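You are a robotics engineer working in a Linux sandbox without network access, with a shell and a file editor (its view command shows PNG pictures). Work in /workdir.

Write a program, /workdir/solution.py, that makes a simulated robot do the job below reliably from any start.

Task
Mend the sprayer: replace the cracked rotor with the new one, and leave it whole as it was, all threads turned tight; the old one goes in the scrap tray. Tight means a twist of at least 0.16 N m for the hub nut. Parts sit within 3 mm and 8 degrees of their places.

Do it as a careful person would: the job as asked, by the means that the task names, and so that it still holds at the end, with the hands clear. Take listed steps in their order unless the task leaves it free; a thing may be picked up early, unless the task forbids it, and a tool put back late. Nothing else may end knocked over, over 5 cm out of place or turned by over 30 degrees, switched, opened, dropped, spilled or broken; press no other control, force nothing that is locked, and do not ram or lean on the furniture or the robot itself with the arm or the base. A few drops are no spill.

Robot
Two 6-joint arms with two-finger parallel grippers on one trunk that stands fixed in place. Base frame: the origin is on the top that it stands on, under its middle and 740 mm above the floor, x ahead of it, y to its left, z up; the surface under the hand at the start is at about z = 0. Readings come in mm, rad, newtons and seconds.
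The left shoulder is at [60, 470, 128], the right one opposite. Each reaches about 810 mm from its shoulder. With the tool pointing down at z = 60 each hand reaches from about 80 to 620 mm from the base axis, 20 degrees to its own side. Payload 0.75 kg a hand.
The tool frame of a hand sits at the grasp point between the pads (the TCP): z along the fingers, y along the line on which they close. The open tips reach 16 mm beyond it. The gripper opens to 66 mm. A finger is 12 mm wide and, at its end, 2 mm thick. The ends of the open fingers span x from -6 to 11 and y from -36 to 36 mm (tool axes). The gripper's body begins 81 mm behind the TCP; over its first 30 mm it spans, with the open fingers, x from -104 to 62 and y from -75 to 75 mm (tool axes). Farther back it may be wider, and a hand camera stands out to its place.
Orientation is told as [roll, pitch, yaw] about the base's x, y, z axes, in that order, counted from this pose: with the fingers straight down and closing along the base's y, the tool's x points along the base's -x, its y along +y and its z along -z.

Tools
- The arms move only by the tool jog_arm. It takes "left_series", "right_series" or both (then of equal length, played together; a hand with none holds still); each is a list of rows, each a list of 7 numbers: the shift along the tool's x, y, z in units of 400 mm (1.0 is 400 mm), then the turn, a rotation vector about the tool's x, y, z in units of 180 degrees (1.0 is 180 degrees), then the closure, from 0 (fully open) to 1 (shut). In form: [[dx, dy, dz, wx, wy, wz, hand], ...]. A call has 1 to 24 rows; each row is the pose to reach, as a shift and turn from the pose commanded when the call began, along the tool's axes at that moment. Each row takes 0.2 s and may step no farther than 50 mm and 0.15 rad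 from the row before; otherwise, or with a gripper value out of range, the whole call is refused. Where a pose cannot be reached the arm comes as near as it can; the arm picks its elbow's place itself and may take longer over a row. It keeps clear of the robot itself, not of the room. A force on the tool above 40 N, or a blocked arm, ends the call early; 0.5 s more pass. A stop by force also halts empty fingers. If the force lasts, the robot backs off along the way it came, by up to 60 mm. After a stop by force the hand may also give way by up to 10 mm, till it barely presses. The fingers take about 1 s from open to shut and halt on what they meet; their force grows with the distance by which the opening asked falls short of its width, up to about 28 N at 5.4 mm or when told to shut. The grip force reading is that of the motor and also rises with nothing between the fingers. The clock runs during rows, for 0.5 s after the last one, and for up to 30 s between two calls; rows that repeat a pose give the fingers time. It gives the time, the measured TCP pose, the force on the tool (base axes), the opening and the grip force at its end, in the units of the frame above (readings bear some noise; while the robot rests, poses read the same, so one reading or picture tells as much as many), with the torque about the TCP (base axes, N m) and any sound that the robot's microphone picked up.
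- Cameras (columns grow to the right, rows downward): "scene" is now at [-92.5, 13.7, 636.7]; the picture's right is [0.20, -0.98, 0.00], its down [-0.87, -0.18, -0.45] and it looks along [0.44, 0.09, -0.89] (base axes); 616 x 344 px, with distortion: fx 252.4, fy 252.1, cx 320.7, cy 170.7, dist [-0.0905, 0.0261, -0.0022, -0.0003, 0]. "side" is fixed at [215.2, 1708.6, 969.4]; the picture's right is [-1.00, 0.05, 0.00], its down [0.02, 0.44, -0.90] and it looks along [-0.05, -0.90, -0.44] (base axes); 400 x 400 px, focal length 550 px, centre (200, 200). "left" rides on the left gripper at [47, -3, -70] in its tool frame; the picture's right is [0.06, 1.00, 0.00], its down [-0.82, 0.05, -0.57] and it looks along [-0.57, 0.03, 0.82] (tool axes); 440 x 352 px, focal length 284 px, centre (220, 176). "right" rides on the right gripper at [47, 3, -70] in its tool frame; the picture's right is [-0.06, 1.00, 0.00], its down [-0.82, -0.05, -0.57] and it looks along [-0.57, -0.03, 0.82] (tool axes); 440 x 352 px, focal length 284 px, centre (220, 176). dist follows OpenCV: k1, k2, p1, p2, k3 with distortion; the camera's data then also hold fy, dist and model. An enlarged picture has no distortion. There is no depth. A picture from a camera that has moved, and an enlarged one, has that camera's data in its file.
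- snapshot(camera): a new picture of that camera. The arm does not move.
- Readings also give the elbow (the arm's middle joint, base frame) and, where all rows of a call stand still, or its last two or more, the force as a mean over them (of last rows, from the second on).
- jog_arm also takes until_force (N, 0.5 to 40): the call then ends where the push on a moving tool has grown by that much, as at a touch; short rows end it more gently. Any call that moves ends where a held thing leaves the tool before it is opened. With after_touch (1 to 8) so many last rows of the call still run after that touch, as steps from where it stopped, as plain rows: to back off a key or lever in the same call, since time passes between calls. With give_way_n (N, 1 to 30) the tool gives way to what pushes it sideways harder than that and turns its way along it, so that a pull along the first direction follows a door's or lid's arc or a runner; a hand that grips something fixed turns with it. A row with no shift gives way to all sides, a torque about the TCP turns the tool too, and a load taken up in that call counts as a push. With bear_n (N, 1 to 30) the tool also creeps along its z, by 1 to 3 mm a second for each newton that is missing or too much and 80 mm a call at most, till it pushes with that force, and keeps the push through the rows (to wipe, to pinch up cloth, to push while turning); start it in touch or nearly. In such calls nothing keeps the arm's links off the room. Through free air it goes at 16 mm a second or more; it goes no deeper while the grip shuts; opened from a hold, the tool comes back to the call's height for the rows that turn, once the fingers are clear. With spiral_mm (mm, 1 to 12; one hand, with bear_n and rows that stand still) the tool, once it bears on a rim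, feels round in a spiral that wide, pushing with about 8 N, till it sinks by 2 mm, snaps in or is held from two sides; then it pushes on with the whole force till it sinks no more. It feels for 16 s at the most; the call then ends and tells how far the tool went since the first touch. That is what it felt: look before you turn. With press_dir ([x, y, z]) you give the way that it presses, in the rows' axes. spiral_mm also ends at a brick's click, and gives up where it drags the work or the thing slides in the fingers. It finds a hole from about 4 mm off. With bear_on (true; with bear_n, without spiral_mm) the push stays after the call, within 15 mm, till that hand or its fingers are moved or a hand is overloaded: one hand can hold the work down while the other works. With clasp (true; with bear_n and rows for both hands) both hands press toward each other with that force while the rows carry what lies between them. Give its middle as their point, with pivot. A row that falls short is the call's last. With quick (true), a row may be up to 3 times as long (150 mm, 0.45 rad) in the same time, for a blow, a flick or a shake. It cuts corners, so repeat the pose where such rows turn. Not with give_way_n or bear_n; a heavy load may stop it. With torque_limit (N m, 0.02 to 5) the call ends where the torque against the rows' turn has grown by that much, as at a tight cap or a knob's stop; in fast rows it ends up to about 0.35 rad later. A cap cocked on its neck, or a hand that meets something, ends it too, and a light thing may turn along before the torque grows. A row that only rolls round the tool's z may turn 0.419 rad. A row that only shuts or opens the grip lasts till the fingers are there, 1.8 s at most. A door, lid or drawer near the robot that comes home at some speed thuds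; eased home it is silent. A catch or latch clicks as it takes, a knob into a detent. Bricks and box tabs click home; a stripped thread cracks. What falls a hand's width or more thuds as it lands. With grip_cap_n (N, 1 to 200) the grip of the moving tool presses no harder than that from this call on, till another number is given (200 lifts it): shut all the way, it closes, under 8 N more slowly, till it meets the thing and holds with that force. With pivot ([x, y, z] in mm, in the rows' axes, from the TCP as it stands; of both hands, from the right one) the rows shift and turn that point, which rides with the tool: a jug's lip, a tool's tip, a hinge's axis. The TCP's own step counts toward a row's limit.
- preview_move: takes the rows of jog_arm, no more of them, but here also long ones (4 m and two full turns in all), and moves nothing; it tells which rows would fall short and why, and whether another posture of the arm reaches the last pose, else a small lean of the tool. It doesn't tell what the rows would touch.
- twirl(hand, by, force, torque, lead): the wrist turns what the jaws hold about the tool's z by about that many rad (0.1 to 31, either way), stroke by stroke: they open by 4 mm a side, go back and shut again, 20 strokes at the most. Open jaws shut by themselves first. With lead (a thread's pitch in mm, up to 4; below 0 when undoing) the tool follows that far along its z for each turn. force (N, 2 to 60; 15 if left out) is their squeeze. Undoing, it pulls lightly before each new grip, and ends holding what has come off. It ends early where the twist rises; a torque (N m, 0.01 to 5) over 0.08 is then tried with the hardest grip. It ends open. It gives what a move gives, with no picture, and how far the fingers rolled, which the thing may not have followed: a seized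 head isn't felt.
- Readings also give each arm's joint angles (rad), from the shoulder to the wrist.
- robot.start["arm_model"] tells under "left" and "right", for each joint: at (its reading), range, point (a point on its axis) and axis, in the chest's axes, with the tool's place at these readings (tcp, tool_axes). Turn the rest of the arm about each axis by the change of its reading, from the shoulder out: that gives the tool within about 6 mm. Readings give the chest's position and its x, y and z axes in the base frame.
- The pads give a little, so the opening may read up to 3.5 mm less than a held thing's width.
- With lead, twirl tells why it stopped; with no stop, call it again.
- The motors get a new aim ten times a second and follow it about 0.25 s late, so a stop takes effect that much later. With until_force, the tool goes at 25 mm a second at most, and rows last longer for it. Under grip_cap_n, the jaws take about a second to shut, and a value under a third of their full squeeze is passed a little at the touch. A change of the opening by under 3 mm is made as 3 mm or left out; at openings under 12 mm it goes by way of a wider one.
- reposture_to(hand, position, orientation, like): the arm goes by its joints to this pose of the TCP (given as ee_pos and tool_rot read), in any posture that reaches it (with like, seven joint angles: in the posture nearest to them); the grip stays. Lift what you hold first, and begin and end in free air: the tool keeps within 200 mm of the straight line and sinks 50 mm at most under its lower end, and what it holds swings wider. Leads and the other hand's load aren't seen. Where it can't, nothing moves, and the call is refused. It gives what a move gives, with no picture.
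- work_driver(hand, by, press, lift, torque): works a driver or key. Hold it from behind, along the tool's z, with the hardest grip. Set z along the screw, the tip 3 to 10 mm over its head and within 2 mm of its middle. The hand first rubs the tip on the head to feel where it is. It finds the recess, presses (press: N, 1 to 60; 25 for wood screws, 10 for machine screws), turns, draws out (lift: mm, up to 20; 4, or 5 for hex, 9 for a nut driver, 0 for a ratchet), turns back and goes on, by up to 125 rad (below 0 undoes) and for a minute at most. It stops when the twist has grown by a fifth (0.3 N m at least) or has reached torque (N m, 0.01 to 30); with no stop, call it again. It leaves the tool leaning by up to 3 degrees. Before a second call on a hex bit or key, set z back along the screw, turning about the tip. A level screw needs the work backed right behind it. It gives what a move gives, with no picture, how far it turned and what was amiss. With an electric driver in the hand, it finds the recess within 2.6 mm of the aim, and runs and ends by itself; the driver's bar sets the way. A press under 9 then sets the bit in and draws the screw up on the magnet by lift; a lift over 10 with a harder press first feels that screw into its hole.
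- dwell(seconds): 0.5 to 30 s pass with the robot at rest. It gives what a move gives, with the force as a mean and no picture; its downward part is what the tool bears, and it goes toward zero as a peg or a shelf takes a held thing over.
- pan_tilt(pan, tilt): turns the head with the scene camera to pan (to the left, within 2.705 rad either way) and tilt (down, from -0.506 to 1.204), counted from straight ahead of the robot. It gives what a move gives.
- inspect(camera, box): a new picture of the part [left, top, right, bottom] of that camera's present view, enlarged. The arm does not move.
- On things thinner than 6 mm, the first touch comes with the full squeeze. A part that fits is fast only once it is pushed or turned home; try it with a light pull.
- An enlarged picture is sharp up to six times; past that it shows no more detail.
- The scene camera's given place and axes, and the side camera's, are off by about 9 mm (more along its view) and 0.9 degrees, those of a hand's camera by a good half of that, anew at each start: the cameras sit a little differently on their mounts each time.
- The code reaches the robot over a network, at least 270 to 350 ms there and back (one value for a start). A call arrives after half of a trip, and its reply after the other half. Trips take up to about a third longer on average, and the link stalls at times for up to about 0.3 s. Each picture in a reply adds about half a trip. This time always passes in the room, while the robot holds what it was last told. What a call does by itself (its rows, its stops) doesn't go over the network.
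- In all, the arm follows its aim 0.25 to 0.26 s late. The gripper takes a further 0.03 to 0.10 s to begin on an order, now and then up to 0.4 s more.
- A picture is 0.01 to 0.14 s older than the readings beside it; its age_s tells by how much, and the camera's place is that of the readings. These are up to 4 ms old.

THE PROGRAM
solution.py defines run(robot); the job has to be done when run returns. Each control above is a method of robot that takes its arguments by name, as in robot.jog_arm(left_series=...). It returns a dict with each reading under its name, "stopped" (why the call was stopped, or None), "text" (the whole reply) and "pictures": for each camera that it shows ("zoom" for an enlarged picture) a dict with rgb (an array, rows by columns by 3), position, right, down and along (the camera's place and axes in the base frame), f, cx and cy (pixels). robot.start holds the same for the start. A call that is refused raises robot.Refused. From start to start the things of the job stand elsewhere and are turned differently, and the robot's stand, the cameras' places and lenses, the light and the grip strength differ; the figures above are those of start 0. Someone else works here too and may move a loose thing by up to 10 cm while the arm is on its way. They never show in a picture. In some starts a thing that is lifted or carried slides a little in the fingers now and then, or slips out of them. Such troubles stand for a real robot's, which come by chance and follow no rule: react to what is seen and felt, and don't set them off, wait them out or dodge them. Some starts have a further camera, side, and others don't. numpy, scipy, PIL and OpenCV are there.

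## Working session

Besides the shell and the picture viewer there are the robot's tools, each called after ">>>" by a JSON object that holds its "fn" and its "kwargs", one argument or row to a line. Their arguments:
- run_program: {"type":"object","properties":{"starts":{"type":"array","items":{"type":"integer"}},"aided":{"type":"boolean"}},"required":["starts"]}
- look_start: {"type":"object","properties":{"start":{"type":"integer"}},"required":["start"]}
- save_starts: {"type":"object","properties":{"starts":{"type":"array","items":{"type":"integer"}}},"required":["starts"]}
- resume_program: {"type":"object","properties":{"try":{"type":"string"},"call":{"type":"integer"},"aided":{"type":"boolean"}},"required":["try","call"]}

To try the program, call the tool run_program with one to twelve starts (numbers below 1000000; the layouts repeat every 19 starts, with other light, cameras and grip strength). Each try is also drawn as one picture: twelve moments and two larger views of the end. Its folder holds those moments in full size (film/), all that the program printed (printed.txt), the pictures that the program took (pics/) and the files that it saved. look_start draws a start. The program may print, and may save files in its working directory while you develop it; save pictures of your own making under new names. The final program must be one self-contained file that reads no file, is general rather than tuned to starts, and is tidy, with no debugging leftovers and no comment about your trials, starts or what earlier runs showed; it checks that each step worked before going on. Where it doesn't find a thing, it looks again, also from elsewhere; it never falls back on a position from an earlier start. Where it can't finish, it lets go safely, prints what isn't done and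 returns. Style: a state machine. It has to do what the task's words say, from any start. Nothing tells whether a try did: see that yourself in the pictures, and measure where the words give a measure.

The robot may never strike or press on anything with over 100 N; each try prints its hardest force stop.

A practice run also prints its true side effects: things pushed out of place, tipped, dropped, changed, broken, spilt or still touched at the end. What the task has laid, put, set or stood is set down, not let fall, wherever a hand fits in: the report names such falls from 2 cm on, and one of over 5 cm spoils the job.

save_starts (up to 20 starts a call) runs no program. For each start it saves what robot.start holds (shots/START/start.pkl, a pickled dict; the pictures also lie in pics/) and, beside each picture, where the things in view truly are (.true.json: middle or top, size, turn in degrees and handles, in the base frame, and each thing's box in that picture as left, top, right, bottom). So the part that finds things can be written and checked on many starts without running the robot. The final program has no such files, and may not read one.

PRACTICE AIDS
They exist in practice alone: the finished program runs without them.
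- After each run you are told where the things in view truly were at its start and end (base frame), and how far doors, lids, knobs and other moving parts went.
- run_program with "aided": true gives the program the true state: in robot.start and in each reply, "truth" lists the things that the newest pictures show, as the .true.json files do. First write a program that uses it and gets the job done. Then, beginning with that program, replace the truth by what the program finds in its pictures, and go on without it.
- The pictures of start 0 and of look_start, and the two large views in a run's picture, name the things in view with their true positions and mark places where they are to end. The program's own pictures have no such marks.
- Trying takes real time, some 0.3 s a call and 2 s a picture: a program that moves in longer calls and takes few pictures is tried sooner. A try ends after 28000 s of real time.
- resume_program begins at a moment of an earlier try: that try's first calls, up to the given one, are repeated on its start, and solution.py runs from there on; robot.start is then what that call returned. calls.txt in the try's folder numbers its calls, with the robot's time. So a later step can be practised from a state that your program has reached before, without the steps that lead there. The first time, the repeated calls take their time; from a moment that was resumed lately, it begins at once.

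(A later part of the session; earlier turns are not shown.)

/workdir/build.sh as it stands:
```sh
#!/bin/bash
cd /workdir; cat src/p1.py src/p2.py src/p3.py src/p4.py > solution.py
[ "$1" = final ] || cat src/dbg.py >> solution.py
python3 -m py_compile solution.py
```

>>> {"fn": "run_program", "kwargs": {
  "starts": [201,202,203,204,205,206,207,208,209,210,211,212]
}}

```text
start 201: the program ran to its end; ended at 626 s after 358 calls; force stops 0; side effects: none; picture: runs/031_start201/film.png
truly, at the start (base frame, mm): new rotor middle [203.0, 313.0, 11.0], turned 20.0 degrees; thrust ring middle [198.0, 50.0, 103.0], turned -90.0 degrees; hub nut middle [198.0, 50.0, 123.0], turned -90.0 degrees; cracked rotor middle [198.0, 50.0, 86.0], turned -90.0 degrees; leaflet middle [508.0, 56.0, 133.0], turned -92.0 degrees; scrap tray middle [59.0, -233.0, 18.0], turned -7.0 degrees
truly, at the end (base frame, mm): new rotor middle [199.0, 51.0, 86.0], turned 90.0 degrees; thrust ring middle [198.0, 50.0, 103.0], turned -104.0 degrees; hub nut middle [198.0, 50.0, 123.0], turned -52.0 degrees; cracked rotor middle [52.0, -232.0, 15.0], turned -4.0 degrees; wash scrap tray top [59.0, -233.0, 4.0], turned -7.0 degrees; scrap tray middle [59.0, -233.0, 18.0], turned -7.0 degrees
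The hub nut is on its seat, tightened to a reading of 0.58 N m.
The sprayer is mended.

start 202: the program ran to its end; ended at 700 s after 433 calls; force stops 0; side effects: none; picture: runs/031_start202/film.png
truly, at the start (base frame, mm): new rotor middle [237.0, 333.0, 11.0], turned -157.0 degrees; thrust ring middle [148.0, 50.0, 103.0], turned -90.0 degrees; hub nut middle [148.0, 50.0, 123.0], turned -90.0 degrees; cracked rotor middle [148.0, 50.0, 86.0], turned -90.0 degrees; wash scrap tray top [126.0, -237.0, 4.0], turned 10.0 degrees; scrap tray middle [126.0, -237.0, 18.0], turned 10.0 degrees; leaflet middle [436.0, -37.0, 133.0], turned -88.0 degrees
truly, at the end (base frame, mm): new rotor middle [148.0, 50.0, 86.0], turned -90.0 degrees; thrust ring middle [149.0, 50.0, 103.0], turned -90.0 degrees; hub nut middle [148.0, 50.0, 123.0], turned 29.0 degrees; cracked rotor middle [128.0, -237.0, 15.0], turned -170.0 degrees; wash scrap tray top [126.0, -237.0, 4.0], turned 10.0 degrees; scrap tray middle [126.0, -237.0, 18.0], turned 10.0 degrees; leaflet middle [436.0, -37.0, 133.0], turned -88.0 degrees
The hub nut is on its seat, tightened to a reading of 0.46 N m.
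The sprayer is mended.

start 203: the program ran to its end; ended at 634 s after 373 calls; force stops 0; side effects: none; picture: runs/031_start203/film.png
truly, at the start (base frame, mm): new rotor middle [241.0, 342.0, 11.0], turned -156.0 degrees; thrust ring middle [298.0, 50.0, 103.0], turned -90.0 degrees; hub nut middle [298.0, 50.0, 123.0], turned -90.0 degrees; cracked rotor middle [298.0, 50.0, 86.0], turned -90.0 degrees; scrap tray middle [199.0, -280.0, 18.0], turned -9.0 degrees; leaflet middle [566.0, 74.0, 133.0], turned -102.0 degrees; long chime bar middle [8.0, -90.0, 3.0], turned -95.0 degrees; short chime bar middle [-52.0, 130.0, 3.0], turned -79.0 degrees
truly, at the end (base frame, mm): new rotor middle [299.0, 51.0, 86.0], turned -90.0 degrees; thrust ring middle [299.0, 51.0, 103.0], turned -88.0 degrees; hub nut middle [298.0, 50.0, 123.0], turned 124.0 degrees; cracked rotor middle [192.0, -278.0, 15.0], turned -9.0 degrees; wash scrap tray top [199.0, -280.0, 4.0], turned -9.0 degrees; scrap tray middle [199.0, -280.0, 18.0], turned -9.0 degrees
The hub nut is on its seat, tightened to a reading of 0.52 N m.
The sprayer is mended.

start 204: the program ran to its end; ended at 633 s after 374 calls; force stops 0; side effects: none; picture: runs/031_start204/film.png
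truly, at the start (base frame, mm): new rotor middle [249.0, 336.0, 11.0], turned 103.0 degrees; thrust ring middle [298.0, 50.0, 103.0], turned -90.0 degrees; hub nut middle [298.0, 50.0, 123.0], turned -90.0 degrees; cracked rotor middle [298.0, 50.0, 86.0], turned -90.0 degrees; wash scrap tray top [313.0, -238.0, 4.0], turned -6.0 degrees; scrap tray middle [313.0, -238.0, 18.0], turned -6.0 degrees; leaflet middle [622.0, 38.0, 133.0], turned -89.0 degrees; long chime bar middle [8.0, -90.0, 3.0], turned -95.0 degrees
truly, at the end (base frame, mm): new rotor middle [299.0, 50.0, 86.0], turned 88.0 degrees; thrust ring middle [299.0, 50.0, 103.0], turned -46.0 degrees; hub nut middle [298.0, 50.0, 123.0], turned -58.0 degrees; cracked rotor middle [308.0, -238.0, 15.0], turned -6.0 degrees; wash scrap tray top [313.0, -238.0, 4.0], turned -6.0 degrees; scrap tray middle [313.0, -238.0, 18.0], turned -6.0 degrees
The hub nut is on its seat, tightened to a reading of 0.46 N m.
The sprayer is mended.

start 205: the program ran to its end; ended at 642 s after 394 calls; force stops 0; side effects: none; picture: runs/031_start205/film.png
truly, at the start (base frame, mm): new rotor middle [294.0, 335.0, 11.0], turned 102.0 degrees; thrust ring middle [298.0, 50.0, 103.0], turned -90.0 degrees; hub nut middle [298.0, 50.0, 123.0], turned -90.0 degrees; cracked rotor middle [298.0, 50.0, 86.0], turned -90.0 degrees; wash scrap tray top [219.0, -228.0, 4.0], turned 15.0 degrees; scrap tray middle [219.0, -228.0, 18.0], turned 15.0 degrees; leaflet middle [557.0, 55.0, 133.0], turned -103.0 degrees; long chime bar middle [8.0, -90.0, 3.0], turned -95.0 degrees
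truly, at the end (base frame, mm): new rotor middle [298.0, 51.0, 86.0], turned 90.0 degrees; thrust ring middle [298.0, 51.0, 103.0], turned -101.0 degrees; hub nut middle [298.0, 50.0, 123.0], turned -58.0 degrees; cracked rotor middle [220.0, -227.0, 15.0], turned -166.0 degrees; wash scrap tray top [219.0, -228.0, 4.0], turned 15.0 degrees; scrap tray middle [219.0, -228.0, 18.0], turned 15.0 degrees
The hub nut is on its seat, tightened to a reading of 0.53 N m.
The sprayer is mended.

start 206: the program ran to its end; ended at 669 s after 394 calls; force stops 0; side effects: none; picture: runs/031_start206/film.png
truly, at the start (base frame, mm): new rotor middle [88.0, 242.0, 11.0], turned 25.0 degrees; thrust ring middle [198.0, 50.0, 103.0], turned -90.0 degrees; hub nut middle [198.0, 50.0, 123.0], turned -90.0 degrees; cracked rotor middle [198.0, 50.0, 86.0], turned -90.0 degrees; wash scrap tray top [83.0, -260.0, 4.0], turned -20.0 degrees; leaflet middle [481.0, 93.0, 133.0], turned -92.0 degrees; scrap tray middle [83.0, -260.0, 18.0], turned -20.0 degrees
truly, at the end (base frame, mm): new rotor middle [197.0, 49.0, 86.0], turned 89.0 degrees; thrust ring middle [198.0, 50.0, 103.0], turned -90.0 degrees; hub nut middle [198.0, 50.0, 123.0], turned -59.0 degrees; cracked rotor middle [80.0, -259.0, 15.0], turned -21.0 degrees; wash scrap tray top [83.0, -260.0, 4.0], turned -20.0 degrees; scrap tray middle [83.0, -260.0, 18.0], turned -20.0 degrees; leaflet middle [481.0, 93.0, 133.0], turned -92.0 degrees
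The hub nut is on its seat, tightened to a reading of 0.62 N m.
The sprayer is mended.

start 207: the program ran to its end; ended at 706 s after 432 calls; force stops 0; side effects: none; picture: runs/031_start207/film.png
truly, at the start (base frame, mm): new rotor middle [403.0, 285.0, 11.0], turned 160.0 degrees; thrust ring middle [398.0, 50.0, 103.0], turned -90.0 degrees; hub nut middle [398.0, 50.0, 123.0], turned -90.0 degrees; cracked rotor middle [398.0, 50.0, 86.0], turned -90.0 degrees; wash scrap tray top [360.0, -307.0, 4.0], turned 10.0 degrees; long chime bar middle [108.0, -90.0, 3.0], turned -95.0 degrees; scrap tray middle [360.0, -307.0, 18.0], turned 10.0 degrees; short chime bar middle [48.0, 130.0, 3.0], turned -79.0 degrees
truly, at the end (base frame, mm): new rotor middle [397.0, 51.0, 86.0], turned 90.0 degrees; thrust ring middle [398.0, 50.0, 103.0], turned -91.0 degrees; hub nut middle [398.0, 50.0, 123.0], turned -63.0 degrees; cracked rotor middle [356.0, -311.0, 15.0], turned -171.0 degrees; wash scrap tray top [360.0, -307.0, 4.0], turned 10.0 degrees; scrap tray middle [360.0, -307.0, 18.0], turned 10.0 degrees; short chime bar middle [48.0, 130.0, 3.0], turned -79.0 degrees; long chime bar middle [108.0, -90.0, 3.0], turned -95.0 degrees
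scrap_old_rotor: the cracked rotor slipped out of the right hand
The hub nut is on its seat, tightened to a reading of 0.54 N m.
The sprayer is mended.

start 208: the program ran to its end; ended at 712 s after 439 calls; force stops 0; side effects: none; picture: runs/031_start208/film.png
truly, at the start (base frame, mm): new rotor middle [35.0, 282.0, 11.0], turned -16.0 degrees; thrust ring middle [198.0, 50.0, 103.0], turned -90.0 degrees; hub nut middle [198.0, 50.0, 123.0], turned -90.0 degrees; cracked rotor middle [198.0, 50.0, 86.0], turned -90.0 degrees; wash scrap tray top [179.0, -273.0, 4.0], turned 0.0 degrees; leaflet middle [455.0, 46.0, 133.0], turned -74.0 degrees; scrap tray middle [179.0, -273.0, 18.0], turned 0.0 degrees
truly, at the end (base frame, mm): new rotor middle [197.0, 50.0, 86.0], turned -90.0 degrees; thrust ring middle [197.0, 50.0, 103.0], turned -89.0 degrees; hub nut middle [198.0, 50.0, 123.0], turned 124.0 degrees; cracked rotor middle [181.0, -274.0, 15.0], turned -179.0 degrees; wash scrap tray top [179.0, -273.0, 4.0], turned 0.0 degrees; scrap tray middle [179.0, -273.0, 18.0], turned 0.0 degrees; leaflet middle [455.0, 46.0, 133.0], turned -74.0 degrees
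The hub nut is on its seat, tightened to a reading of 0.50 N m.
The sprayer is mended.

start 209: the program ran to its end; ended at 645 s after 379 calls; force stops 0; side effects: none; picture: runs/031_start209/film.png
truly, at the start (base frame, mm): new rotor middle [204.0, 319.0, 11.0], turned 64.0 degrees; thrust ring middle [198.0, 50.0, 103.0], turned -90.0 degrees; hub nut middle [198.0, 50.0, 123.0], turned -90.0 degrees; cracked rotor middle [198.0, 50.0, 86.0], turned -90.0 degrees; wash scrap tray top [185.0, -268.0, 4.0], turned -11.0 degrees; leaflet middle [430.0, 59.0, 133.0], turned -90.0 degrees; scrap tray middle [185.0, -268.0, 18.0], turned -11.0 degrees
truly, at the end (base frame, mm): new rotor middle [198.0, 49.0, 86.0], turned 90.0 degrees; thrust ring middle [198.0, 49.0, 103.0], turned -90.0 degrees; hub nut middle [198.0, 50.0, 123.0], turned -54.0 degrees; cracked rotor middle [178.0, -268.0, 15.0], turned -11.0 degrees; wash scrap tray top [185.0, -268.0, 4.0], turned -11.0 degrees; scrap tray middle [185.0, -268.0, 18.0], turned -11.0 degrees; leaflet middle [430.0, 59.0, 133.0], turned -90.0 degrees
The hub nut is on its seat, tightened to a reading of 0.58 N m.
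The sprayer is mended.

start 210: the program ran to its end; ended at 644 s after 367 calls; force stops 0; side effects: none; picture: runs/031_start210/film.png
truly, at the start (base frame, mm): new rotor middle [378.0, 343.0, 11.0], turned 57.0 degrees; thrust ring middle [398.0, 50.0, 103.0], turned -90.0 degrees; hub nut middle [398.0, 50.0, 123.0], turned -90.0 degrees; cracked rotor middle [398.0, 50.0, 86.0], turned -90.0 degrees; wash scrap tray top [330.0, -260.0, 4.0], turned 22.0 degrees; long chime bar middle [108.0, -90.0, 3.0], turned -95.0 degrees; scrap tray middle [330.0, -260.0, 18.0], turned 22.0 degrees; short chime bar middle [48.0, 130.0, 3.0], turned -79.0 degrees; leaflet middle [675.0, 41.0, 133.0], turned -78.0 degrees
truly, at the end (base frame, mm): new rotor middle [399.0, 49.0, 86.0], turned 90.0 degrees; thrust ring middle [399.0, 50.0, 103.0], turned -90.0 degrees; hub nut middle [398.0, 50.0, 123.0], turned -176.0 degrees; cracked rotor middle [328.0, -259.0, 15.0], turned -157.0 degrees; wash scrap tray top [330.0, -260.0, 4.0], turned 22.0 degrees; scrap tray middle [330.0, -260.0, 18.0], turned 22.0 degrees; short chime bar middle [48.0, 130.0, 3.0], turned -79.0 degrees; long chime bar middle [108.0, -90.0, 3.0], turned -95.0 degrees
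The hub nut is on its seat, tightened to a reading of 0.65 N m.
The sprayer is mended.

start 211: the program ran to its end; ended at 620 s after 347 calls; force stops 0; side effects: none; picture: runs/031_start211/film.png
truly, at the start (base frame, mm): new rotor middle [131.0, 286.0, 11.0], turned -11.0 degrees; hub nut middle [198.0, 50.0, 123.0], turned -90.0 degrees; cracked rotor middle [198.0, 50.0, 86.0], turned -90.0 degrees; wash scrap tray top [189.0, -195.0, 4.0], turned -15.0 degrees; leaflet middle [495.0, -53.0, 133.0], turned -88.0 degrees; scrap tray middle [189.0, -195.0, 18.0], turned -15.0 degrees
truly, at the end (base frame, mm): new rotor middle [199.0, 50.0, 86.0], turned -90.0 degrees; thrust ring middle [199.0, 50.0, 103.0], turned -90.0 degrees; hub nut middle [198.0, 50.0, 123.0], turned -64.0 degrees; cracked rotor middle [183.0, -193.0, 15.0], turned -16.0 degrees; wash scrap tray top [189.0, -195.0, 4.0], turned -15.0 degrees; scrap tray middle [189.0, -195.0, 18.0], turned -15.0 degrees
The hub nut is on its seat, tightened to a reading of 0.50 N m.
The sprayer is mended.

start 212: the program ran to its end; ended at 653 s after 377 calls; force stops 0; side effects: none; picture: runs/031_start212/film.png
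truly, at the start (base frame, mm): new rotor middle [271.0, 228.0, 11.0], turned 3.0 degrees; thrust ring middle [298.0, 50.0, 103.0], turned -90.0 degrees; hub nut middle [298.0, 50.0, 123.0], turned -90.0 degrees; cracked rotor middle [298.0, 50.0, 86.0], turned -90.0 degrees; scrap tray middle [289.0, -256.0, 18.0], turned 15.0 degrees; leaflet middle [563.0, 152.0, 133.0], turned -95.0 degrees; short chime bar middle [-52.0, 130.0, 3.0], turned -79.0 degrees; long chime bar middle [8.0, -90.0, 3.0], turned -95.0 degrees
truly, at the end (base frame, mm): new rotor middle [297.0, 51.0, 86.0], turned 90.0 degrees; thrust ring middle [297.0, 51.0, 103.0], turned -90.0 degrees; hub nut middle [298.0, 50.0, 123.0], turned -59.0 degrees; cracked rotor middle [291.0, -256.0, 15.0], turned -165.0 degrees; wash scrap tray top [289.0, -256.0, 4.0], turned 15.0 degrees; scrap tray middle [289.0, -256.0, 18.0], turned 15.0 degrees
The hub nut is on its seat, tightened to a reading of 0.43 N m.
The sprayer is mended.
```

```bash
cd /workdir; cp solution.py dev/final_v31.py; ./build.sh
```

```text
(no output)
```

>>> {"fn": "run_program", "kwargs": {
  "starts": [128,129,130,131,132,133,134,135,136,137,138,139],
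  "aided": true
}}

```text
start 128: the program ran to its end; ended at 704 s after 414 calls; force stops 0; side effects: none; picture: runs/032_start128/film.png
truly, at the start (base frame, mm): new rotor middle [249.0, 336.0, 11.0], turned 103.0 degrees; thrust ring middle [298.0, 50.0, 103.0], turned -90.0 degrees; hub nut middle [298.0, 50.0, 123.0], turned -90.0 degrees; cracked rotor middle [298.0, 50.0, 86.0], turned -90.0 degrees; wash scrap tray top [313.0, -238.0, 4.0], turned -6.0 degrees; scrap tray middle [313.0, -238.0, 18.0], turned -6.0 degrees; long chime bar middle [8.0, -90.0, 3.0], turned -95.0 degrees; leaflet middle [622.0, 38.0, 133.0], turned -89.0 degrees
truly, at the end (base frame, mm): new rotor middle [298.0, 51.0, 86.0], turned 90.0 degrees; thrust ring middle [298.0, 51.0, 103.0], turned -77.0 degrees; hub nut middle [298.0, 50.0, 123.0], turned -159.0 degrees; cracked rotor middle [305.0, -235.0, 15.0], turned -6.0 degrees; wash scrap tray top [313.0, -238.0, 4.0], turned -6.0 degrees; scrap tray middle [313.0, -238.0, 18.0], turned -6.0 degrees
The hub nut is on its seat, tightened to a reading of 0.55 N m.
The sprayer is mended.

start 129: the program ran to its end; ended at 645 s after 396 calls; force stops 0; side effects: none; picture: runs/032_start129/film.png
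truly, at the start (base frame, mm): new rotor middle [294.0, 335.0, 11.0], turned 102.0 degrees; thrust ring middle [298.0, 50.0, 103.0], turned -90.0 degrees; hub nut middle [298.0, 50.0, 123.0], turned -90.0 degrees; cracked rotor middle [298.0, 50.0, 86.0], turned -90.0 degrees; wash scrap tray top [219.0, -228.0, 4.0], turned 15.0 degrees; scrap tray middle [219.0, -228.0, 18.0], turned 15.0 degrees; leaflet middle [557.0, 55.0, 133.0], turned -103.0 degrees; long chime bar middle [8.0, -90.0, 3.0], turned -95.0 degrees
truly, at the end (base frame, mm): new rotor middle [298.0, 49.0, 86.0], turned 90.0 degrees; thrust ring middle [299.0, 49.0, 103.0], turned -90.0 degrees; hub nut middle [298.0, 50.0, 123.0], turned -59.0 degrees; cracked rotor middle [218.0, -228.0, 15.0], turned -165.0 degrees; wash scrap tray top [219.0, -228.0, 4.0], turned 15.0 degrees; scrap tray middle [219.0, -228.0, 18.0], turned 15.0 degrees
The hub nut is on its seat, tightened to a reading of 0.46 N m.
The sprayer is mended.

start 130: the program ran to its end; ended at 672 s after 380 calls; force stops 0; side effects: none; picture: runs/032_start130/film.png
truly, at the start (base frame, mm): new rotor middle [88.0, 242.0, 11.0], turned 25.0 degrees; hub nut middle [198.0, 50.0, 123.0], turned -90.0 degrees; cracked rotor middle [198.0, 50.0, 86.0], turned -90.0 degrees; wash scrap tray top [83.0, -260.0, 4.0], turned -20.0 degrees; leaflet middle [481.0, 93.0, 133.0], turned -92.0 degrees; scrap tray middle [83.0, -260.0, 18.0], turned -20.0 degrees
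truly, at the end (base frame, mm): new rotor middle [197.0, 49.0, 86.0], turned 90.0 degrees; thrust ring middle [197.0, 50.0, 103.0], turned -135.0 degrees; hub nut middle [198.0, 50.0, 123.0], turned -54.0 degrees; cracked rotor middle [77.0, -260.0, 15.0], turned -21.0 degrees; wash scrap tray top [83.0, -260.0, 4.0], turned -20.0 degrees; scrap tray middle [83.0, -260.0, 18.0], turned -20.0 degrees; leaflet middle [481.0, 93.0, 133.0], turned -92.0 degrees
The hub nut is on its seat, tightened to a reading of 0.48 N m.
The sprayer is mended.

start 131: the program ran to its end; ended at 688 s after 399 calls; force stops 0; side effects: none; picture: runs/032_start131/film.png
truly, at the start (base frame, mm): new rotor middle [403.0, 285.0, 11.0], turned 160.0 degrees; thrust ring middle [398.0, 50.0, 103.0], turned -90.0 degrees; hub nut middle [398.0, 50.0, 123.0], turned -90.0 degrees; cracked rotor middle [398.0, 50.0, 86.0], turned -90.0 degrees; wash scrap tray top [360.0, -307.0, 4.0], turned 10.0 degrees; long chime bar middle [108.0, -90.0, 3.0], turned -95.0 degrees; scrap tray middle [360.0, -307.0, 18.0], turned 10.0 degrees; short chime bar middle [48.0, 130.0, 3.0], turned -79.0 degrees
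truly, at the end (base frame, mm): new rotor middle [397.0, 51.0, 86.0], turned 90.0 degrees; thrust ring middle [397.0, 51.0, 103.0], turned -89.0 degrees; hub nut middle [398.0, 50.0, 123.0], turned -73.0 degrees; cracked rotor middle [358.0, -309.0, 15.0], turned -170.0 degrees; wash scrap tray top [360.0, -307.0, 4.0], turned 10.0 degrees; scrap tray middle [360.0, -307.0, 18.0], turned 10.0 degrees; short chime bar middle [48.0, 130.0, 3.0], turned -79.0 degrees; long chime bar middle [108.0, -90.0, 3.0], turned -95.0 degrees
The hub nut is on its seat, tightened to a reading of 0.51 N m.
The sprayer is mended.

start 132: the program ran to its end; ended at 719 s after 426 calls; force stops 0; side effects: none; picture: runs/032_start132/film.png
truly, at the start (base frame, mm): new rotor middle [35.0, 282.0, 11.0], turned -16.0 degrees; thrust ring middle [198.0, 50.0, 103.0], turned -90.0 degrees; hub nut middle [198.0, 50.0, 123.0], turned -90.0 degrees; cracked rotor middle [198.0, 50.0, 86.0], turned -90.0 degrees; wash scrap tray top [179.0, -273.0, 4.0], turned 0.0 degrees; leaflet middle [455.0, 46.0, 133.0], turned -74.0 degrees; scrap tray middle [179.0, -273.0, 18.0], turned 0.0 degrees
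truly, at the end (base frame, mm): new rotor middle [197.0, 49.0, 86.0], turned -90.0 degrees; thrust ring middle [197.0, 49.0, 103.0], turned -90.0 degrees; hub nut middle [198.0, 50.0, 123.0], turned 81.0 degrees; cracked rotor middle [182.0, -275.0, 15.0], turned -180.0 degrees; wash scrap tray top [179.0, -273.0, 4.0], turned 0.0 degrees; scrap tray middle [179.0, -273.0, 18.0], turned 0.0 degrees; leaflet middle [455.0, 46.0, 133.0], turned -74.0 degrees
The hub nut is on its seat, tightened to a reading of 0.43 N m.
The sprayer is mended.

start 133: the program ran to its end; ended at 625 s after 369 calls; force stops 0; side effects: none; picture: runs/032_start133/film.png
truly, at the start (base frame, mm): new rotor middle [204.0, 319.0, 11.0], turned 64.0 degrees; thrust ring middle [198.0, 50.0, 103.0], turned -90.0 degrees; hub nut middle [198.0, 50.0, 123.0], turned -90.0 degrees; cracked rotor middle [198.0, 50.0, 86.0], turned -90.0 degrees; wash scrap tray top [185.0, -268.0, 4.0], turned -11.0 degrees; leaflet middle [430.0, 59.0, 133.0], turned -90.0 degrees; scrap tray middle [185.0, -268.0, 18.0], turned -11.0 degrees
truly, at the end (base frame, mm): new rotor middle [198.0, 51.0, 86.0], turned 90.0 degrees; thrust ring middle [198.0, 49.0, 103.0], turned -90.0 degrees; hub nut middle [198.0, 50.0, 123.0], turned 128.0 degrees; cracked rotor middle [177.0, -266.0, 15.0], turned -12.0 degrees; wash scrap tray top [185.0, -268.0, 4.0], turned -11.0 degrees; scrap tray middle [185.0, -268.0, 18.0], turned -11.0 degrees; leaflet middle [430.0, 59.0, 133.0], turned -90.0 degrees
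The hub nut is on its seat, tightened to a reading of 0.47 N m.
The sprayer is mended.

start 134: the program ran to its end; ended at 657 s after 376 calls; force stops 0; side effects: none; picture: runs/032_start134/film.png
truly, at the start (base frame, mm): new rotor middle [378.0, 343.0, 11.0], turned 57.0 degrees; thrust ring middle [398.0, 50.0, 103.0], turned -90.0 degrees; hub nut middle [398.0, 50.0, 123.0], turned -90.0 degrees; cracked rotor middle [398.0, 50.0, 86.0], turned -90.0 degrees; wash scrap tray top [330.0, -260.0, 4.0], turned 22.0 degrees; long chime bar middle [108.0, -90.0, 3.0], turned -95.0 degrees; scrap tray middle [330.0, -260.0, 18.0], turned 22.0 degrees; short chime bar middle [48.0, 130.0, 3.0], turned -79.0 degrees; leaflet middle [675.0, 41.0, 133.0], turned -78.0 degrees
truly, at the end (base frame, mm): new rotor middle [399.0, 49.0, 86.0], turned 90.0 degrees; thrust ring middle [399.0, 49.0, 103.0], turned -90.0 degrees; hub nut middle [398.0, 50.0, 123.0], turned -73.0 degrees; cracked rotor middle [325.0, -260.0, 15.0], turned -157.0 degrees; wash scrap tray top [330.0, -260.0, 4.0], turned 22.0 degrees; scrap tray middle [330.0, -260.0, 18.0], turned 22.0 degrees; long chime bar middle [108.0, -90.0, 3.0], turned -95.0 degrees; short chime bar middle [48.0, 130.0, 3.0], turned -79.0 degrees
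The hub nut is on its seat, tightened to a reading of 0.50 N m.
The sprayer is mended.

start 135: the program ran to its end; ended at 672 s after 381 calls; force stops 0; side effects: none; picture: runs/032_start135/film.png
truly, at the start (base frame, mm): new rotor middle [131.0, 286.0, 11.0], turned -11.0 degrees; thrust ring middle [198.0, 50.0, 103.0], turned -90.0 degrees; hub nut middle [198.0, 50.0, 123.0], turned -90.0 degrees; cracked rotor middle [198.0, 50.0, 86.0], turned -90.0 degrees; wash scrap tray top [189.0, -195.0, 4.0], turned -15.0 degrees; leaflet middle [495.0, -53.0, 133.0], turned -88.0 degrees; scrap tray middle [189.0, -195.0, 18.0], turned -15.0 degrees
truly, at the end (base frame, mm): new rotor middle [198.0, 51.0, 86.0], turned -90.0 degrees; thrust ring middle [198.0, 51.0, 103.0], turned -100.0 degrees; hub nut middle [198.0, 50.0, 123.0], turned -58.0 degrees; cracked rotor middle [182.0, -192.0, 15.0], turned -16.0 degrees; wash scrap tray top [189.0, -195.0, 4.0], turned -15.0 degrees; scrap tray middle [189.0, -195.0, 18.0], turned -15.0 degrees
The hub nut is on its seat, tightened to a reading of 0.44 N m.
The sprayer is mended.

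start 136: the program ran to its end; ended at 651 s after 378 calls; force stops 0; side effects: none; picture: runs/032_start136/film.png
truly, at the start (base frame, mm): new rotor middle [271.0, 228.0, 11.0], turned 3.0 degrees; thrust ring middle [298.0, 50.0, 103.0], turned -90.0 degrees; hub nut middle [298.0, 50.0, 123.0], turned -90.0 degrees; cracked rotor middle [298.0, 50.0, 86.0], turned -90.0 degrees; wash scrap tray top [289.0, -256.0, 4.0], turned 15.0 degrees; leaflet middle [563.0, 152.0, 133.0], turned -95.0 degrees; scrap tray middle [289.0, -256.0, 18.0], turned 15.0 degrees; long chime bar middle [8.0, -90.0, 3.0], turned -95.0 degrees
truly, at the end (base frame, mm): new rotor middle [298.0, 51.0, 86.0], turned 90.0 degrees; thrust ring middle [299.0, 50.0, 103.0], turned -90.0 degrees; hub nut middle [298.0, 50.0, 123.0], turned -64.0 degrees; cracked rotor middle [291.0, -256.0, 15.0], turned -165.0 degrees; wash scrap tray top [289.0, -256.0, 4.0], turned 15.0 degrees; scrap tray middle [289.0, -256.0, 18.0], turned 15.0 degrees
The hub nut is on its seat, tightened to a reading of 0.45 N m.
The sprayer is mended.

start 137: the program ran to its end; ended at 644 s after 364 calls; force stops 0; side effects: none; picture: runs/032_start137/film.png
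truly, at the start (base frame, mm): new rotor middle [68.0, 253.0, 11.0], turned 53.0 degrees; hub nut middle [198.0, 50.0, 123.0], turned -90.0 degrees; cracked rotor middle [198.0, 50.0, 86.0], turned -90.0 degrees; leaflet middle [509.0, 124.0, 133.0], turned -94.0 degrees; scrap tray middle [119.0, -221.0, 18.0], turned 1.0 degrees
truly, at the end (base frame, mm): new rotor middle [197.0, 51.0, 86.0], turned 90.0 degrees; thrust ring middle [198.0, 50.0, 103.0], turned -103.0 degrees; hub nut middle [198.0, 50.0, 123.0], turned -154.0 degrees; cracked rotor middle [123.0, -222.0, 15.0], turned -179.0 degrees; wash scrap tray top [119.0, -221.0, 4.0], turned 1.0 degrees; scrap tray middle [119.0, -221.0, 18.0], turned 1.0 degrees; leaflet middle [509.0, 124.0, 133.0], turned -94.0 degrees
The hub nut is on its seat, tightened to a reading of 0.53 N m.
The sprayer is mended.

start 138: the program ran to its end; ended at 618 s after 361 calls; force stops 0; side effects: none; picture: runs/032_start138/film.png
truly, at the start (base frame, mm): new rotor middle [225.0, 367.0, 11.0], turned 66.0 degrees; thrust ring middle [298.0, 50.0, 103.0], turned -90.0 degrees; hub nut middle [298.0, 50.0, 123.0], turned -90.0 degrees; cracked rotor middle [298.0, 50.0, 86.0], turned -90.0 degrees; wash scrap tray top [318.0, -241.0, 4.0], turned 14.0 degrees; leaflet middle [599.0, 161.0, 133.0], turned -94.0 degrees; scrap tray middle [318.0, -241.0, 18.0], turned 14.0 degrees
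truly, at the end (base frame, mm): new rotor middle [299.0, 49.0, 86.0], turned 90.0 degrees; thrust ring middle [298.0, 50.0, 103.0], turned -106.0 degrees; hub nut middle [298.0, 50.0, 123.0], turned 40.0 degrees; cracked rotor middle [314.0, -243.0, 15.0], turned -166.0 degrees; wash scrap tray top [318.0, -241.0, 4.0], turned 14.0 degrees; scrap tray middle [318.0, -241.0, 18.0], turned 14.0 degrees
The hub nut is on its seat, tightened to a reading of 0.45 N m.
The sprayer is mended.

start 139: the program ran to its end; ended at 619 s after 354 calls; force stops 0; side effects: none; picture: runs/032_start139/film.png
truly, at the start (base frame, mm): new rotor middle [264.0, 307.0, 11.0], turned -119.0 degrees; thrust ring middle [298.0, 50.0, 103.0], turned -90.0 degrees; hub nut middle [298.0, 50.0, 123.0], turned -90.0 degrees; cracked rotor middle [298.0, 50.0, 86.0], turned -90.0 degrees; wash scrap tray top [329.0, -302.0, 4.0], turned 8.0 degrees; leaflet middle [520.0, 156.0, 133.0], turned -81.0 degrees; scrap tray middle [329.0, -302.0, 18.0], turned 8.0 degrees; long chime bar middle [8.0, -90.0, 3.0], turned -95.0 degrees
truly, at the end (base frame, mm): new rotor middle [298.0, 51.0, 86.0], turned -90.0 degrees; thrust ring middle [298.0, 51.0, 103.0], turned -90.0 degrees; hub nut middle [298.0, 50.0, 123.0], turned -54.0 degrees; cracked rotor middle [333.0, -303.0, 15.0], turned -172.0 degrees; wash scrap tray top [329.0, -302.0, 4.0], turned 8.0 degrees; scrap tray middle [329.0, -302.0, 18.0], turned 8.0 degrees; leaflet middle [520.0, 156.0, 133.0], turned -81.0 degrees
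The hub nut is on its seat, tightened to a reading of 0.47 N m.
The sprayer is mended.
```

```bash
cd /workdir && ./build.sh final && cmp solution.py dev/final_v31.py && echo same && wc -l solution.py && ls
```

```text
same
1677 solution.py
__pycache__
build.sh
dev
pics
runs
shots
solution.py
src
src_v17
src_v20
src_v25
src_v27
src_v31
start0
v
```

```bash
cd /workdir && sed -n 1,420p solution.py
```

```text
"""Mend the sprayer: take off nut, ring and cracked rotor, fit the new rotor, ring and nut.

Lengths are in mm, angles in rad. All seeing is done with the hand cameras. The dotted filter disc
of the sprayer serves as a calibration target, so every pose is held in a work frame in which that
disc lies level at the place where it was first seen.
"""
import itertools
from collections import Counter, namedtuple
from functools import partial

import cv2
import numpy as np
from scipy.ndimage import distance_transform_edt, map_coordinates, maximum_filter
from scipy.optimize import least_squares
from scipy.spatial import cKDTree
from scipy.spatial.transform import Rotation

# ---------------------------------------------------------------- geometry

UP = np.array([0.0, 0.0, 1.0])
FLIP = np.diag([-1.0, 1.0, -1.0])
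TURN = 2 * np.pi


def rotation(vector):
    return Rotation.from_rotvec(vector).as_matrix()


def rotvec(matrix):
    return Rotation.from_matrix(matrix).as_rotvec()


def frame(*axes):
    """The rotation matrix that has these three axes."""
    return Rotation.from_matrix(np.array(axes).T).as_matrix()


def wrap(angle, period=TURN):
    return (angle + period / 2) % period - period / 2


def span(vector):
    """The horizontal length of a vector."""
    return np.hypot(vector[0], vector[1])


def distances(points, point):
    """The horizontal distances of points from one point."""
    return np.linalg.norm(points[..., :2] - point[:2], axis=-1)


class Pose:
    def __init__(self, p=(0, 0, 0), R=np.eye(3)):
        self.p, self.R = np.array(p, float), R

    def __matmul__(self, other):
        return Pose(self.apply(other.p), self.R @ other.R)

    def inv(self):
        return Pose(-self.p @ self.R, self.R.T)

    def apply(self, points):
        return np.asarray(points) @ self.R.T + self.p

    def shifted(self, shift):
        return Pose(self.p + shift, self.R)

    def at_height(self, z):
        return Pose((self.p[0], self.p[1], z), self.R)

    def turned(self, vector, pivot=None):
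        pivot = self.p if pivot is None else pivot
        turn = rotation(vector)
        return Pose(pivot + turn @ (self.p - pivot), turn @ self.R)

    @property
    def heading(self):
        return np.arctan2(-self.R[0, 1], self.R[1, 1])

    @property
    def lean(self):
        return np.arccos(np.clip(self.R[2, 2], -1, 1))


def upright(p, heading):
    return Pose(p, rotation(UP * heading))


def downward(p, heading, tilt=0.0):
    """A tool pose with the fingers down; the camera looks toward the heading."""
    return Pose(p, rotation(UP * heading) @ FLIP @ rotation((0, tilt, 0)))


def line(start, goal, turn, step=25.0, step_turn=0.12):
    """Positions and rotations from start to goal, turning by so much about the vertical."""
    rest = rotvec(rotation(-UP * turn) @ goal.R @ start.R.T)
    count = max(np.linalg.norm(goal.p - start.p) / step, (abs(turn) + np.linalg.norm(rest)) / step_turn, 1)
    share = np.linspace(0, 1, int(np.ceil(count)) + 1)[1:, None]
    return start.p + share * (goal.p - start.p), rotation(share * UP * turn) @ rotation(share * rest) @ start.R


# ---------------------------------------------------------------- the things of the job

BOARD_HALF, BOARD_TOP = (110.0, 100.0), 14.0
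TUB_RADIUS, DISC_Z, DOT_PITCH, DOT_RINGS = 85.0, 60.5, 4.8, range(4, 16)
SHOULDER_Z, STUD_TOP, THREAD_START, THREAD_PITCH = 109.0, 122.0, 118.6, 1.5
TRAY_FLOOR = 4.0

# A shape is a stack of level sections; each gives the signed distance from its edge.
BORE, HUB = 12.65, 26.1
ROTOR_LEVELS = np.array([0, 1.8, 4.5, 7, 10, 13, 15.4, 18.5, 22])
EDGEWISE_LEVELS = HUB + np.array([-HUB, -23, -18, -12, -6, 0, 6, 12, 15, 18, 22, 25, HUB])
RING_LEVELS = np.linspace(0, 11, 5)
NUT_LEVELS = np.array([0, 4.5, 9, 13.5, 13.9, 16.8, 19.7, 22.6, 25.5, 28])
TRAY_LEVELS = np.linspace(0, 35, 4)
SPINDLE_LEVELS = np.array([97, 103, 109, 113, 118, 122])


def rounded_corner(a, b, radius):
    a, b = a + radius, b + radius
    return np.hypot(np.maximum(a, 0), np.maximum(b, 0)) + np.minimum(np.maximum(a, b), 0) - radius


def blade_width(x):
    return 38.0 - 0.112 * abs(x)


def rotor_sections(x, y, levels=ROTOR_LEVELS):
    r = np.hypot(x, y)
    blade = rounded_corner(abs(x) - 130.5, abs(y) - blade_width(x) / 2, 9.0)
    blade = np.where((levels > 1) & (levels < 16), blade, np.inf)
    return np.maximum(np.minimum(blade, r - HUB), BORE - r)


def edgewise_rotor_sections(x, y, side):
    z = EDGEWISE_LEVELS - HUB
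    hub = np.maximum(np.hypot(x, z) - HUB, abs(y) - 11.0)
    blade = np.maximum(rounded_corner(abs(x) - 130.5, abs(z) - blade_width(x) / 2, 9.0), abs(y - 2.5 * side) - 8.3)
    return np.minimum(hub, blade)


def ring_sections(x, y):
    r = np.hypot(x, y)
    return np.maximum(r - 21.0, BORE - r)


def nut_sections(x, y):
    radius = np.select([NUT_LEVELS < 13.7, NUT_LEVELS < 27], [18.83, 18.19], 15.5)
    lobes = np.select([NUT_LEVELS < 13.7, NUT_LEVELS < 27], [0.0, 1.35], 1.07)
    return np.hypot(x, y) - radius - lobes * np.cos(6 * np.arctan2(y, x))


def spindle_sections(x, y):
    return np.hypot(x, y) - np.where(SPINDLE_LEVELS <= SHOULDER_Z, 12.0, 4.0)


def tray_sections(x, y):
    return rounded_corner(abs(x) - 165.0, abs(y) - 60.0, 6.0)


# half: half length and width; period: the turn after which it looks the same (0: round);
# pad: its axis along the tool's x and the height of the pads on it; width: the opening that holds it;
# seat: the height of its underside in the sprayer.
Part = namedtuple('Part', 'name colour levels sections half period pad width seat')
NUT = Part('hub nut', 'dark', tuple(NUT_LEVELS), nut_sections, (20, 20), TURN / 6, (0.0, 16.0), 37.5, 109.0)
RING = Part('thrust ring', 'red', tuple(RING_LEVELS), ring_sections, (21, 21), 0.0, (3.0, 12.5), 41.0, 97.0)
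OLD = Part('cracked rotor', 'yellow', tuple(ROTOR_LEVELS), rotor_sections, (131, 26), np.pi, (3.0, 13.0), 51.0, 75.0)
NEW = OLD._replace(name='new rotor', colour='white')
TRAY = Part('scrap tray', 'blue', tuple(TRAY_LEVELS), tray_sections, (165, 60), np.pi, None, None, None)
SPINDLE = Part('spindle', 'dark', tuple(SPINDLE_LEVELS), spindle_sections, (12, 12), 0.0, None, None, 0.0)


def is_long(part):
    return part.period == np.pi


def fallen_shapes(rotor):
    """A rotor as it may come to lie: upright, upside down or on either edge."""
    flipped = rotor._replace(levels=tuple(22 - ROTOR_LEVELS[::-1]),
                             sections=partial(rotor_sections, levels=ROTOR_LEVELS[::-1]))
    edgewise = rotor._replace(levels=tuple(EDGEWISE_LEVELS), pad=(3.0, 36.0), width=21.0)
    return [rotor, flipped, *(edgewise._replace(sections=partial(edgewise_rotor_sections, side=s)) for s in (-1, 1))]


def spine(part):
    """Points along the middle of a part's underside."""
    return np.linspace(-1, 1, 9)[:, None] * (part.half[0] - part.half[1], 0, 0)


# ---------------------------------------------------------------- the hand

CAMERA = np.array([47.0, 0.0, -70.0])
FINGER_X, PAD_Z, FULL_OPENING = 3.7, 8.0, 66.0


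def finger_edges(opening, length=None):
    """Three edges of each finger that the camera sees against the background, with the finger's side."""
    edges = []
    for side in (-1, 1):
        near = np.array([FINGER_X + 5.08, side * opening / 2, 16.0])
        far, outer = near - (10.16, 0, 0), near + (0, side * 1.38, 0)
        edges += [(near, far, side),
                  (far, far + np.array([-0.343, side * 0.094, -1]) * (length or 40) * (1.5 if length else 1), side),
                  (outer + np.array([0.2, side * 0.454, -1]) * (length or 25), outer, side)]
    return edges


def hand_points():
    """Points on the underside of fingers, camera, body and wrist, in the tool frame."""
    boxes = [(-3, 8, 35, 16), (-12, 13, 47, -10), (-21, 18, 58, -35), (-29, 23, 70, -60),
             (25, 75, 25, -48), (-104, 62, 75, -81), (-104, 85, 80, -130), (-60, 60, 60, -200)]
    return np.array([(x, y, z) for x0, x1, half, z in boxes
                     for x in np.linspace(x0, x1, 2 + (x1 - x0) // 35)
                     for y in np.linspace(-half, half, 3 + half // 30)])


HAND_POINTS = hand_points()
RAIL_POINTS = np.array(list(itertools.product((-25, 25), (-75, 75), (-45, -110))))


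def finger_points(opening):
    """Points on the outer edges of both fingers, in the tool frame."""
    return np.array([(x, side * (opening / 2 + 1.4 + 0.454 * back), 16 - back) for side in (-1, 1)
                     for back in range(0, 80, 8) for x in (-1.4 - 0.343 * back, 8.8 + 0.2 * back)])


class Grip(namedtuple('Grip', 'shape heading tilt along', defaults=(0.0, 0.0))):
    """A way to take a part: by its hub or, so far along the heading from it, by a blade."""

    @property
    def width(self):
        return blade_width(self.along) - 1 if self.along else self.shape.width

    @property
    def opening(self):
        return self.width + 18 if self.along else FULL_OPENING

    def tool(self, pose):
        """The tool's pose on the part at this pose."""
        ahead, height = self.shape.pad
        turn = self.heading - pose.heading
        turn -= wrap(turn, np.pi) if is_long(self.shape) else 0.0
        pads = downward((self.along, 0, height - 2 * bool(self.along)), 0, self.tilt)
        return pose @ upright((0, 0, 0), turn) @ pads @ Pose((-ahead, 0, -PAD_Z))


class Trouble(Exception):
    """A step did not work; it may be tried again."""


# ---------------------------------------------------------------- seeing

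def camera_pose(picture):
    return Pose(picture['position'], frame(picture['right'], picture['down'], picture['along']))


class View:
    """A hand camera's picture, with the readings that go with it and the camera's pose in the work frame."""

    def __init__(self, picture, arm):
        self.rgb = picture['rgb']
        self.K = np.array([[picture['f'], 0, picture['cx'] - 0.5], [0, picture['f'], picture['cy'] - 0.5], [0, 0, 1]])
        self.reading, self.joints, self.opening = arm.reading, arm.joints, arm.opening
        self.mount = arm.reading.inv() @ camera_pose(picture)
        self.arm = arm
        self.camera = arm.camera_of(self)
        self.size = np.array(self.rgb.shape[1::-1])

    def project(self, points, camera=None):
        seen = (camera or self.camera).inv().apply(np.atleast_2d(points)) @ self.K.T
        return seen[:, :2] / np.maximum(seen[:, 2:], 1.0)

    def rays(self, pixels, camera=None):
        return np.c_[pixels, np.ones(len(pixels))] @ np.linalg.inv(self.K).T @ (camera or self.camera).R.T

    def ground(self, pixels, z, camera=None):
        """Where these pixels meet the level plane at height z."""
        camera = camera or self.camera
        rays = self.rays(pixels, camera)
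        return camera.p + rays * ((z - camera.p[2]) / np.minimum(rays[:, 2:], -1e-3))

    def plan(self, image, corner, cell, count, flags=cv2.INTER_LINEAR):
        """The image as seen from above, on a square of the level plane through corner."""
        plane = np.c_[(cell, 0, 0), (0, cell, 0), corner - self.camera.p]
        return cv2.warpPerspective(image.astype(np.float32), self.K @ self.camera.R.T @ plane, (count, count),
                                   flags=flags | cv2.WARP_INVERSE_MAP)

    def sample(self, mask, pixels):
        """The mask at these pixels, false outside the picture."""
        spot = np.round(np.clip(pixels, -1, self.size)).astype(int)
        return np.pad(mask, (0, 1))[spot[:, 1], spot[:, 0]]

    def clear(self, covers=()):
        """The pixels that are hidden neither by a finger nor by one of these (part, pose) pairs."""
        hidden = np.zeros(self.rgb.shape[:2], np.uint8)
        for part, pose in covers:
            hidden[silhouette(self, part, pose)] = 1
        edges = finger_edges(self.opening + (0.0 if self.opening > 65 else 0.8), 60)
        for finger in (edges[:3], edges[3:]):
            corners = self.project([point for edge in finger for point in edge[:2]], self.arm.mount_of(self))
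            cv2.fillConvexPoly(hidden, cv2.convexHull(np.round(corners).astype(np.int32)), 1)
        reach = int(round(self.K[0, 0] / 70))
        return cv2.dilate(hidden, np.ones((2 * reach + 1,) * 2, np.uint8)) == 0

    def chroma(self):
        """Red over green, blue over green and brightness."""
        smooth = cv2.GaussianBlur(self.rgb.astype(np.float32), (0, 0), 0.9) + 6
        return smooth[..., 0] / smooth[..., 1], smooth[..., 2] / smooth[..., 1], smooth.mean(2)

    def mask(self, colour):
        red, blue, light = self.chroma()
        red, blue, light = (value / scale for value, scale in zip((red, blue, light), self.arm.balance))
        neutral = (red > np.where(light > 1.1, 0.95, 0.9)) & (red < 1.3) & (blue > 0.72) & (blue < 1.15)
        mask = {'table': (red < np.where(light > 1.1, 0.95, 0.89)) & (blue > 0.7) & (blue < 1.07) & (light > 0.22),
                'blue': (blue > 1.07) & (red < 0.98) & (light > 0.07),
                'red': red > 1.75,
                'yellow': (blue < 0.7) & (red > 0.98) & (red < 1.4) & (light > 0.25),
                'warm': (blue < 0.74) & (red > 1.0) & (red < 1.75),
                'white': neutral & (light > 0.6),
                'dark': (neutral & (light < 0.85)) | ((light < 0.3) & (red > 0.8) & (red < 1.4))}[colour]
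        size = 5 if colour in ('dark', 'white') else 2 if colour == 'red' else 3
        mask = cv2.morphologyEx(mask.astype(np.uint8), cv2.MORPH_OPEN, np.ones((size, size), np.uint8))
        return cv2.morphologyEx(mask, cv2.MORPH_CLOSE, np.ones((7, 7) if colour == 'blue' else (1, 1), np.uint8)) > 0


def colour_balance(views):
    """This camera's colour cast and brightness, taken from the table top."""
    samples = []
    for view in views:
        red, blue, light = view.chroma()
        table = (red < 0.92) & (blue > 0.7) & (blue < 1.1) & (light > 40) & view.clear()
        samples.append(np.c_[red[table], blue[table], light[table]])
    samples = np.vstack(samples)
    if len(samples) < 5000:
        raise Trouble('the table top is not in view')
    return np.median(samples, axis=0) / (0.76, 0.9, 1.0)


def edge_normal(view, edge, mount):
    """The ends of a finger edge in the picture and the normal that points away from the finger."""
    first, last = view.project(edge[:2], mount)
    along = (last - first) / np.linalg.norm(last - first)
    return first, last, -edge[2] * np.array([along[1], -along[0]])


def find_fingers(views):
    """Pixels on each edge of the open fingers, which stay dark while the background changes."""
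    view = views[0]
    grey = np.mean([np.log(each.rgb.mean(2) + 25) for each in views], axis=0)
    grey = cv2.GaussianBlur(grey, (0, 0), 0.7)
    edges, shares = finger_edges(view.opening), np.linspace(0.15, 0.85, 12)[:, None]

    def rise(pixels, normal, reach):
        inner, outer = (map_coordinates(grey, np.moveaxis((pixels + k * normal)[..., ::-1], -1, 0),
                                        order=1, mode='nearest') for k in (-reach, reach))
        return outer - inner

    def fit(shifts):
        score = np.zeros(len(shifts))
        for edge in edges:
            points = edge[0] + shares[::2] * (edge[1] - edge[0]) - shifts[:, None]
            pixels = view.project(points.reshape(-1, 3), view.mount)
            steps = rise(pixels, edge_normal(view, edge, view.mount)[2], 2.5)
            score += np.minimum(steps, 0.6).reshape(len(shifts), -1).sum(1)
        return score

    across, along = np.arange(-18, 18.1, 0.75), np.arange(-36, 36.1, 1.2)
    shifts = np.array(list(itertools.product(across, across, along))) @ view.mount.R.T
    mount, offsets, found = view.mount.shifted(shifts[fit(shifts).argmax()]), np.arange(-4, 4.01, 0.1), []
    for edge in edges:
        first, last, normal = edge_normal(view, edge, mount)
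        pixels = (first + shares * (last - first))[:, None] + offsets[:, None] * normal
        steps = rise(pixels, normal, 0.7)
        found.append((edge, pixels[np.arange(len(pixels)), steps.argmax(1)][steps.max(1) > 0.08]))
    return found


def dots_in_ring(ring):
    return 6 * ring + (ring >= 12)


def find_dots(view, centre):
    """The pixels of small dark dots on the plane of the filter disc."""
    scale, half = 3.0, 115
    corner, count = centre - (half, half, 0), int(2 * half * scale)
    grey = np.log(np.maximum(view.plan(view.rgb.mean(2), corner, 1 / scale, count, cv2.INTER_CUBIC), 0) + 8)
    inside = view.plan(np.ones(view.rgb.shape[:2]), corner, 1 / scale, count) > 0.99
    inside = cv2.erode(inside.astype(np.uint8), np.ones((17, 17), np.uint8), borderValue=0) > 0
    fine = cv2.GaussianBlur(grey, (0, 0), 0.7 * scale)
    pit = cv2.GaussianBlur(grey, (0, 0), 1.6 * scale) - fine
    y, x = np.nonzero((pit == cv2.dilate(pit, np.ones((7, 7), np.uint8))) & (pit > 0.04) & inside)
    circle = np.round(2.3 * scale * np.exp(1j * np.arange(12) * TURN / 12))
    around = fine[y[:, None] + circle.imag.astype(int), x[:, None] + circle.real.astype(int)] - fine[y, x][:, None]
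    keep = (around.min(1) > 0.07) & (around.min(1) > 0.4 * around.max(1))
    x, y = x[keep], y[keep]
    if len(x) < 8:
        return np.zeros((0, 2))
    dx = 0.5 * (pit[y, x - 1] - pit[y, x + 1]) / (pit[y, x - 1] - 2 * pit[y, x] + pit[y, x + 1] - 1e-9)
    dy = 0.5 * (pit[y - 1, x] - pit[y + 1, x]) / (pit[y - 1, x] - 2 * pit[y, x] + pit[y + 1, x] - 1e-9)
    dots = corner + np.c_[x + dx, y + dy, np.zeros(len(x))] / scale
    return view.project(dots[cKDTree(dots).query(dots, k=3)[0][:, 2] < 7.5])


def fit_disc(view, disc, doubt):
    """The camera pose that puts the dots on the disc.

    Doubt is how far off the view's camera may be, in steps of two degrees; from three on, the disc may have any turn.
    """
    pixels = find_dots(view, disc.p)
    if len(pixels) < 50:
        return None

    def flat(camera):
        return disc.inv().apply(view.ground(pixels, disc.p[2], camera))[:, :2]

    def moved(camera, change):
        return camera.turned(change[:3] / 75, disc.p).shifted(change[3:])

    def refine(camera, misfit, **options):
        change = least_squares(lambda c: np.r_[misfit(flat(moved(camera, c))), 0.03 * c], np.zeros(6),
```

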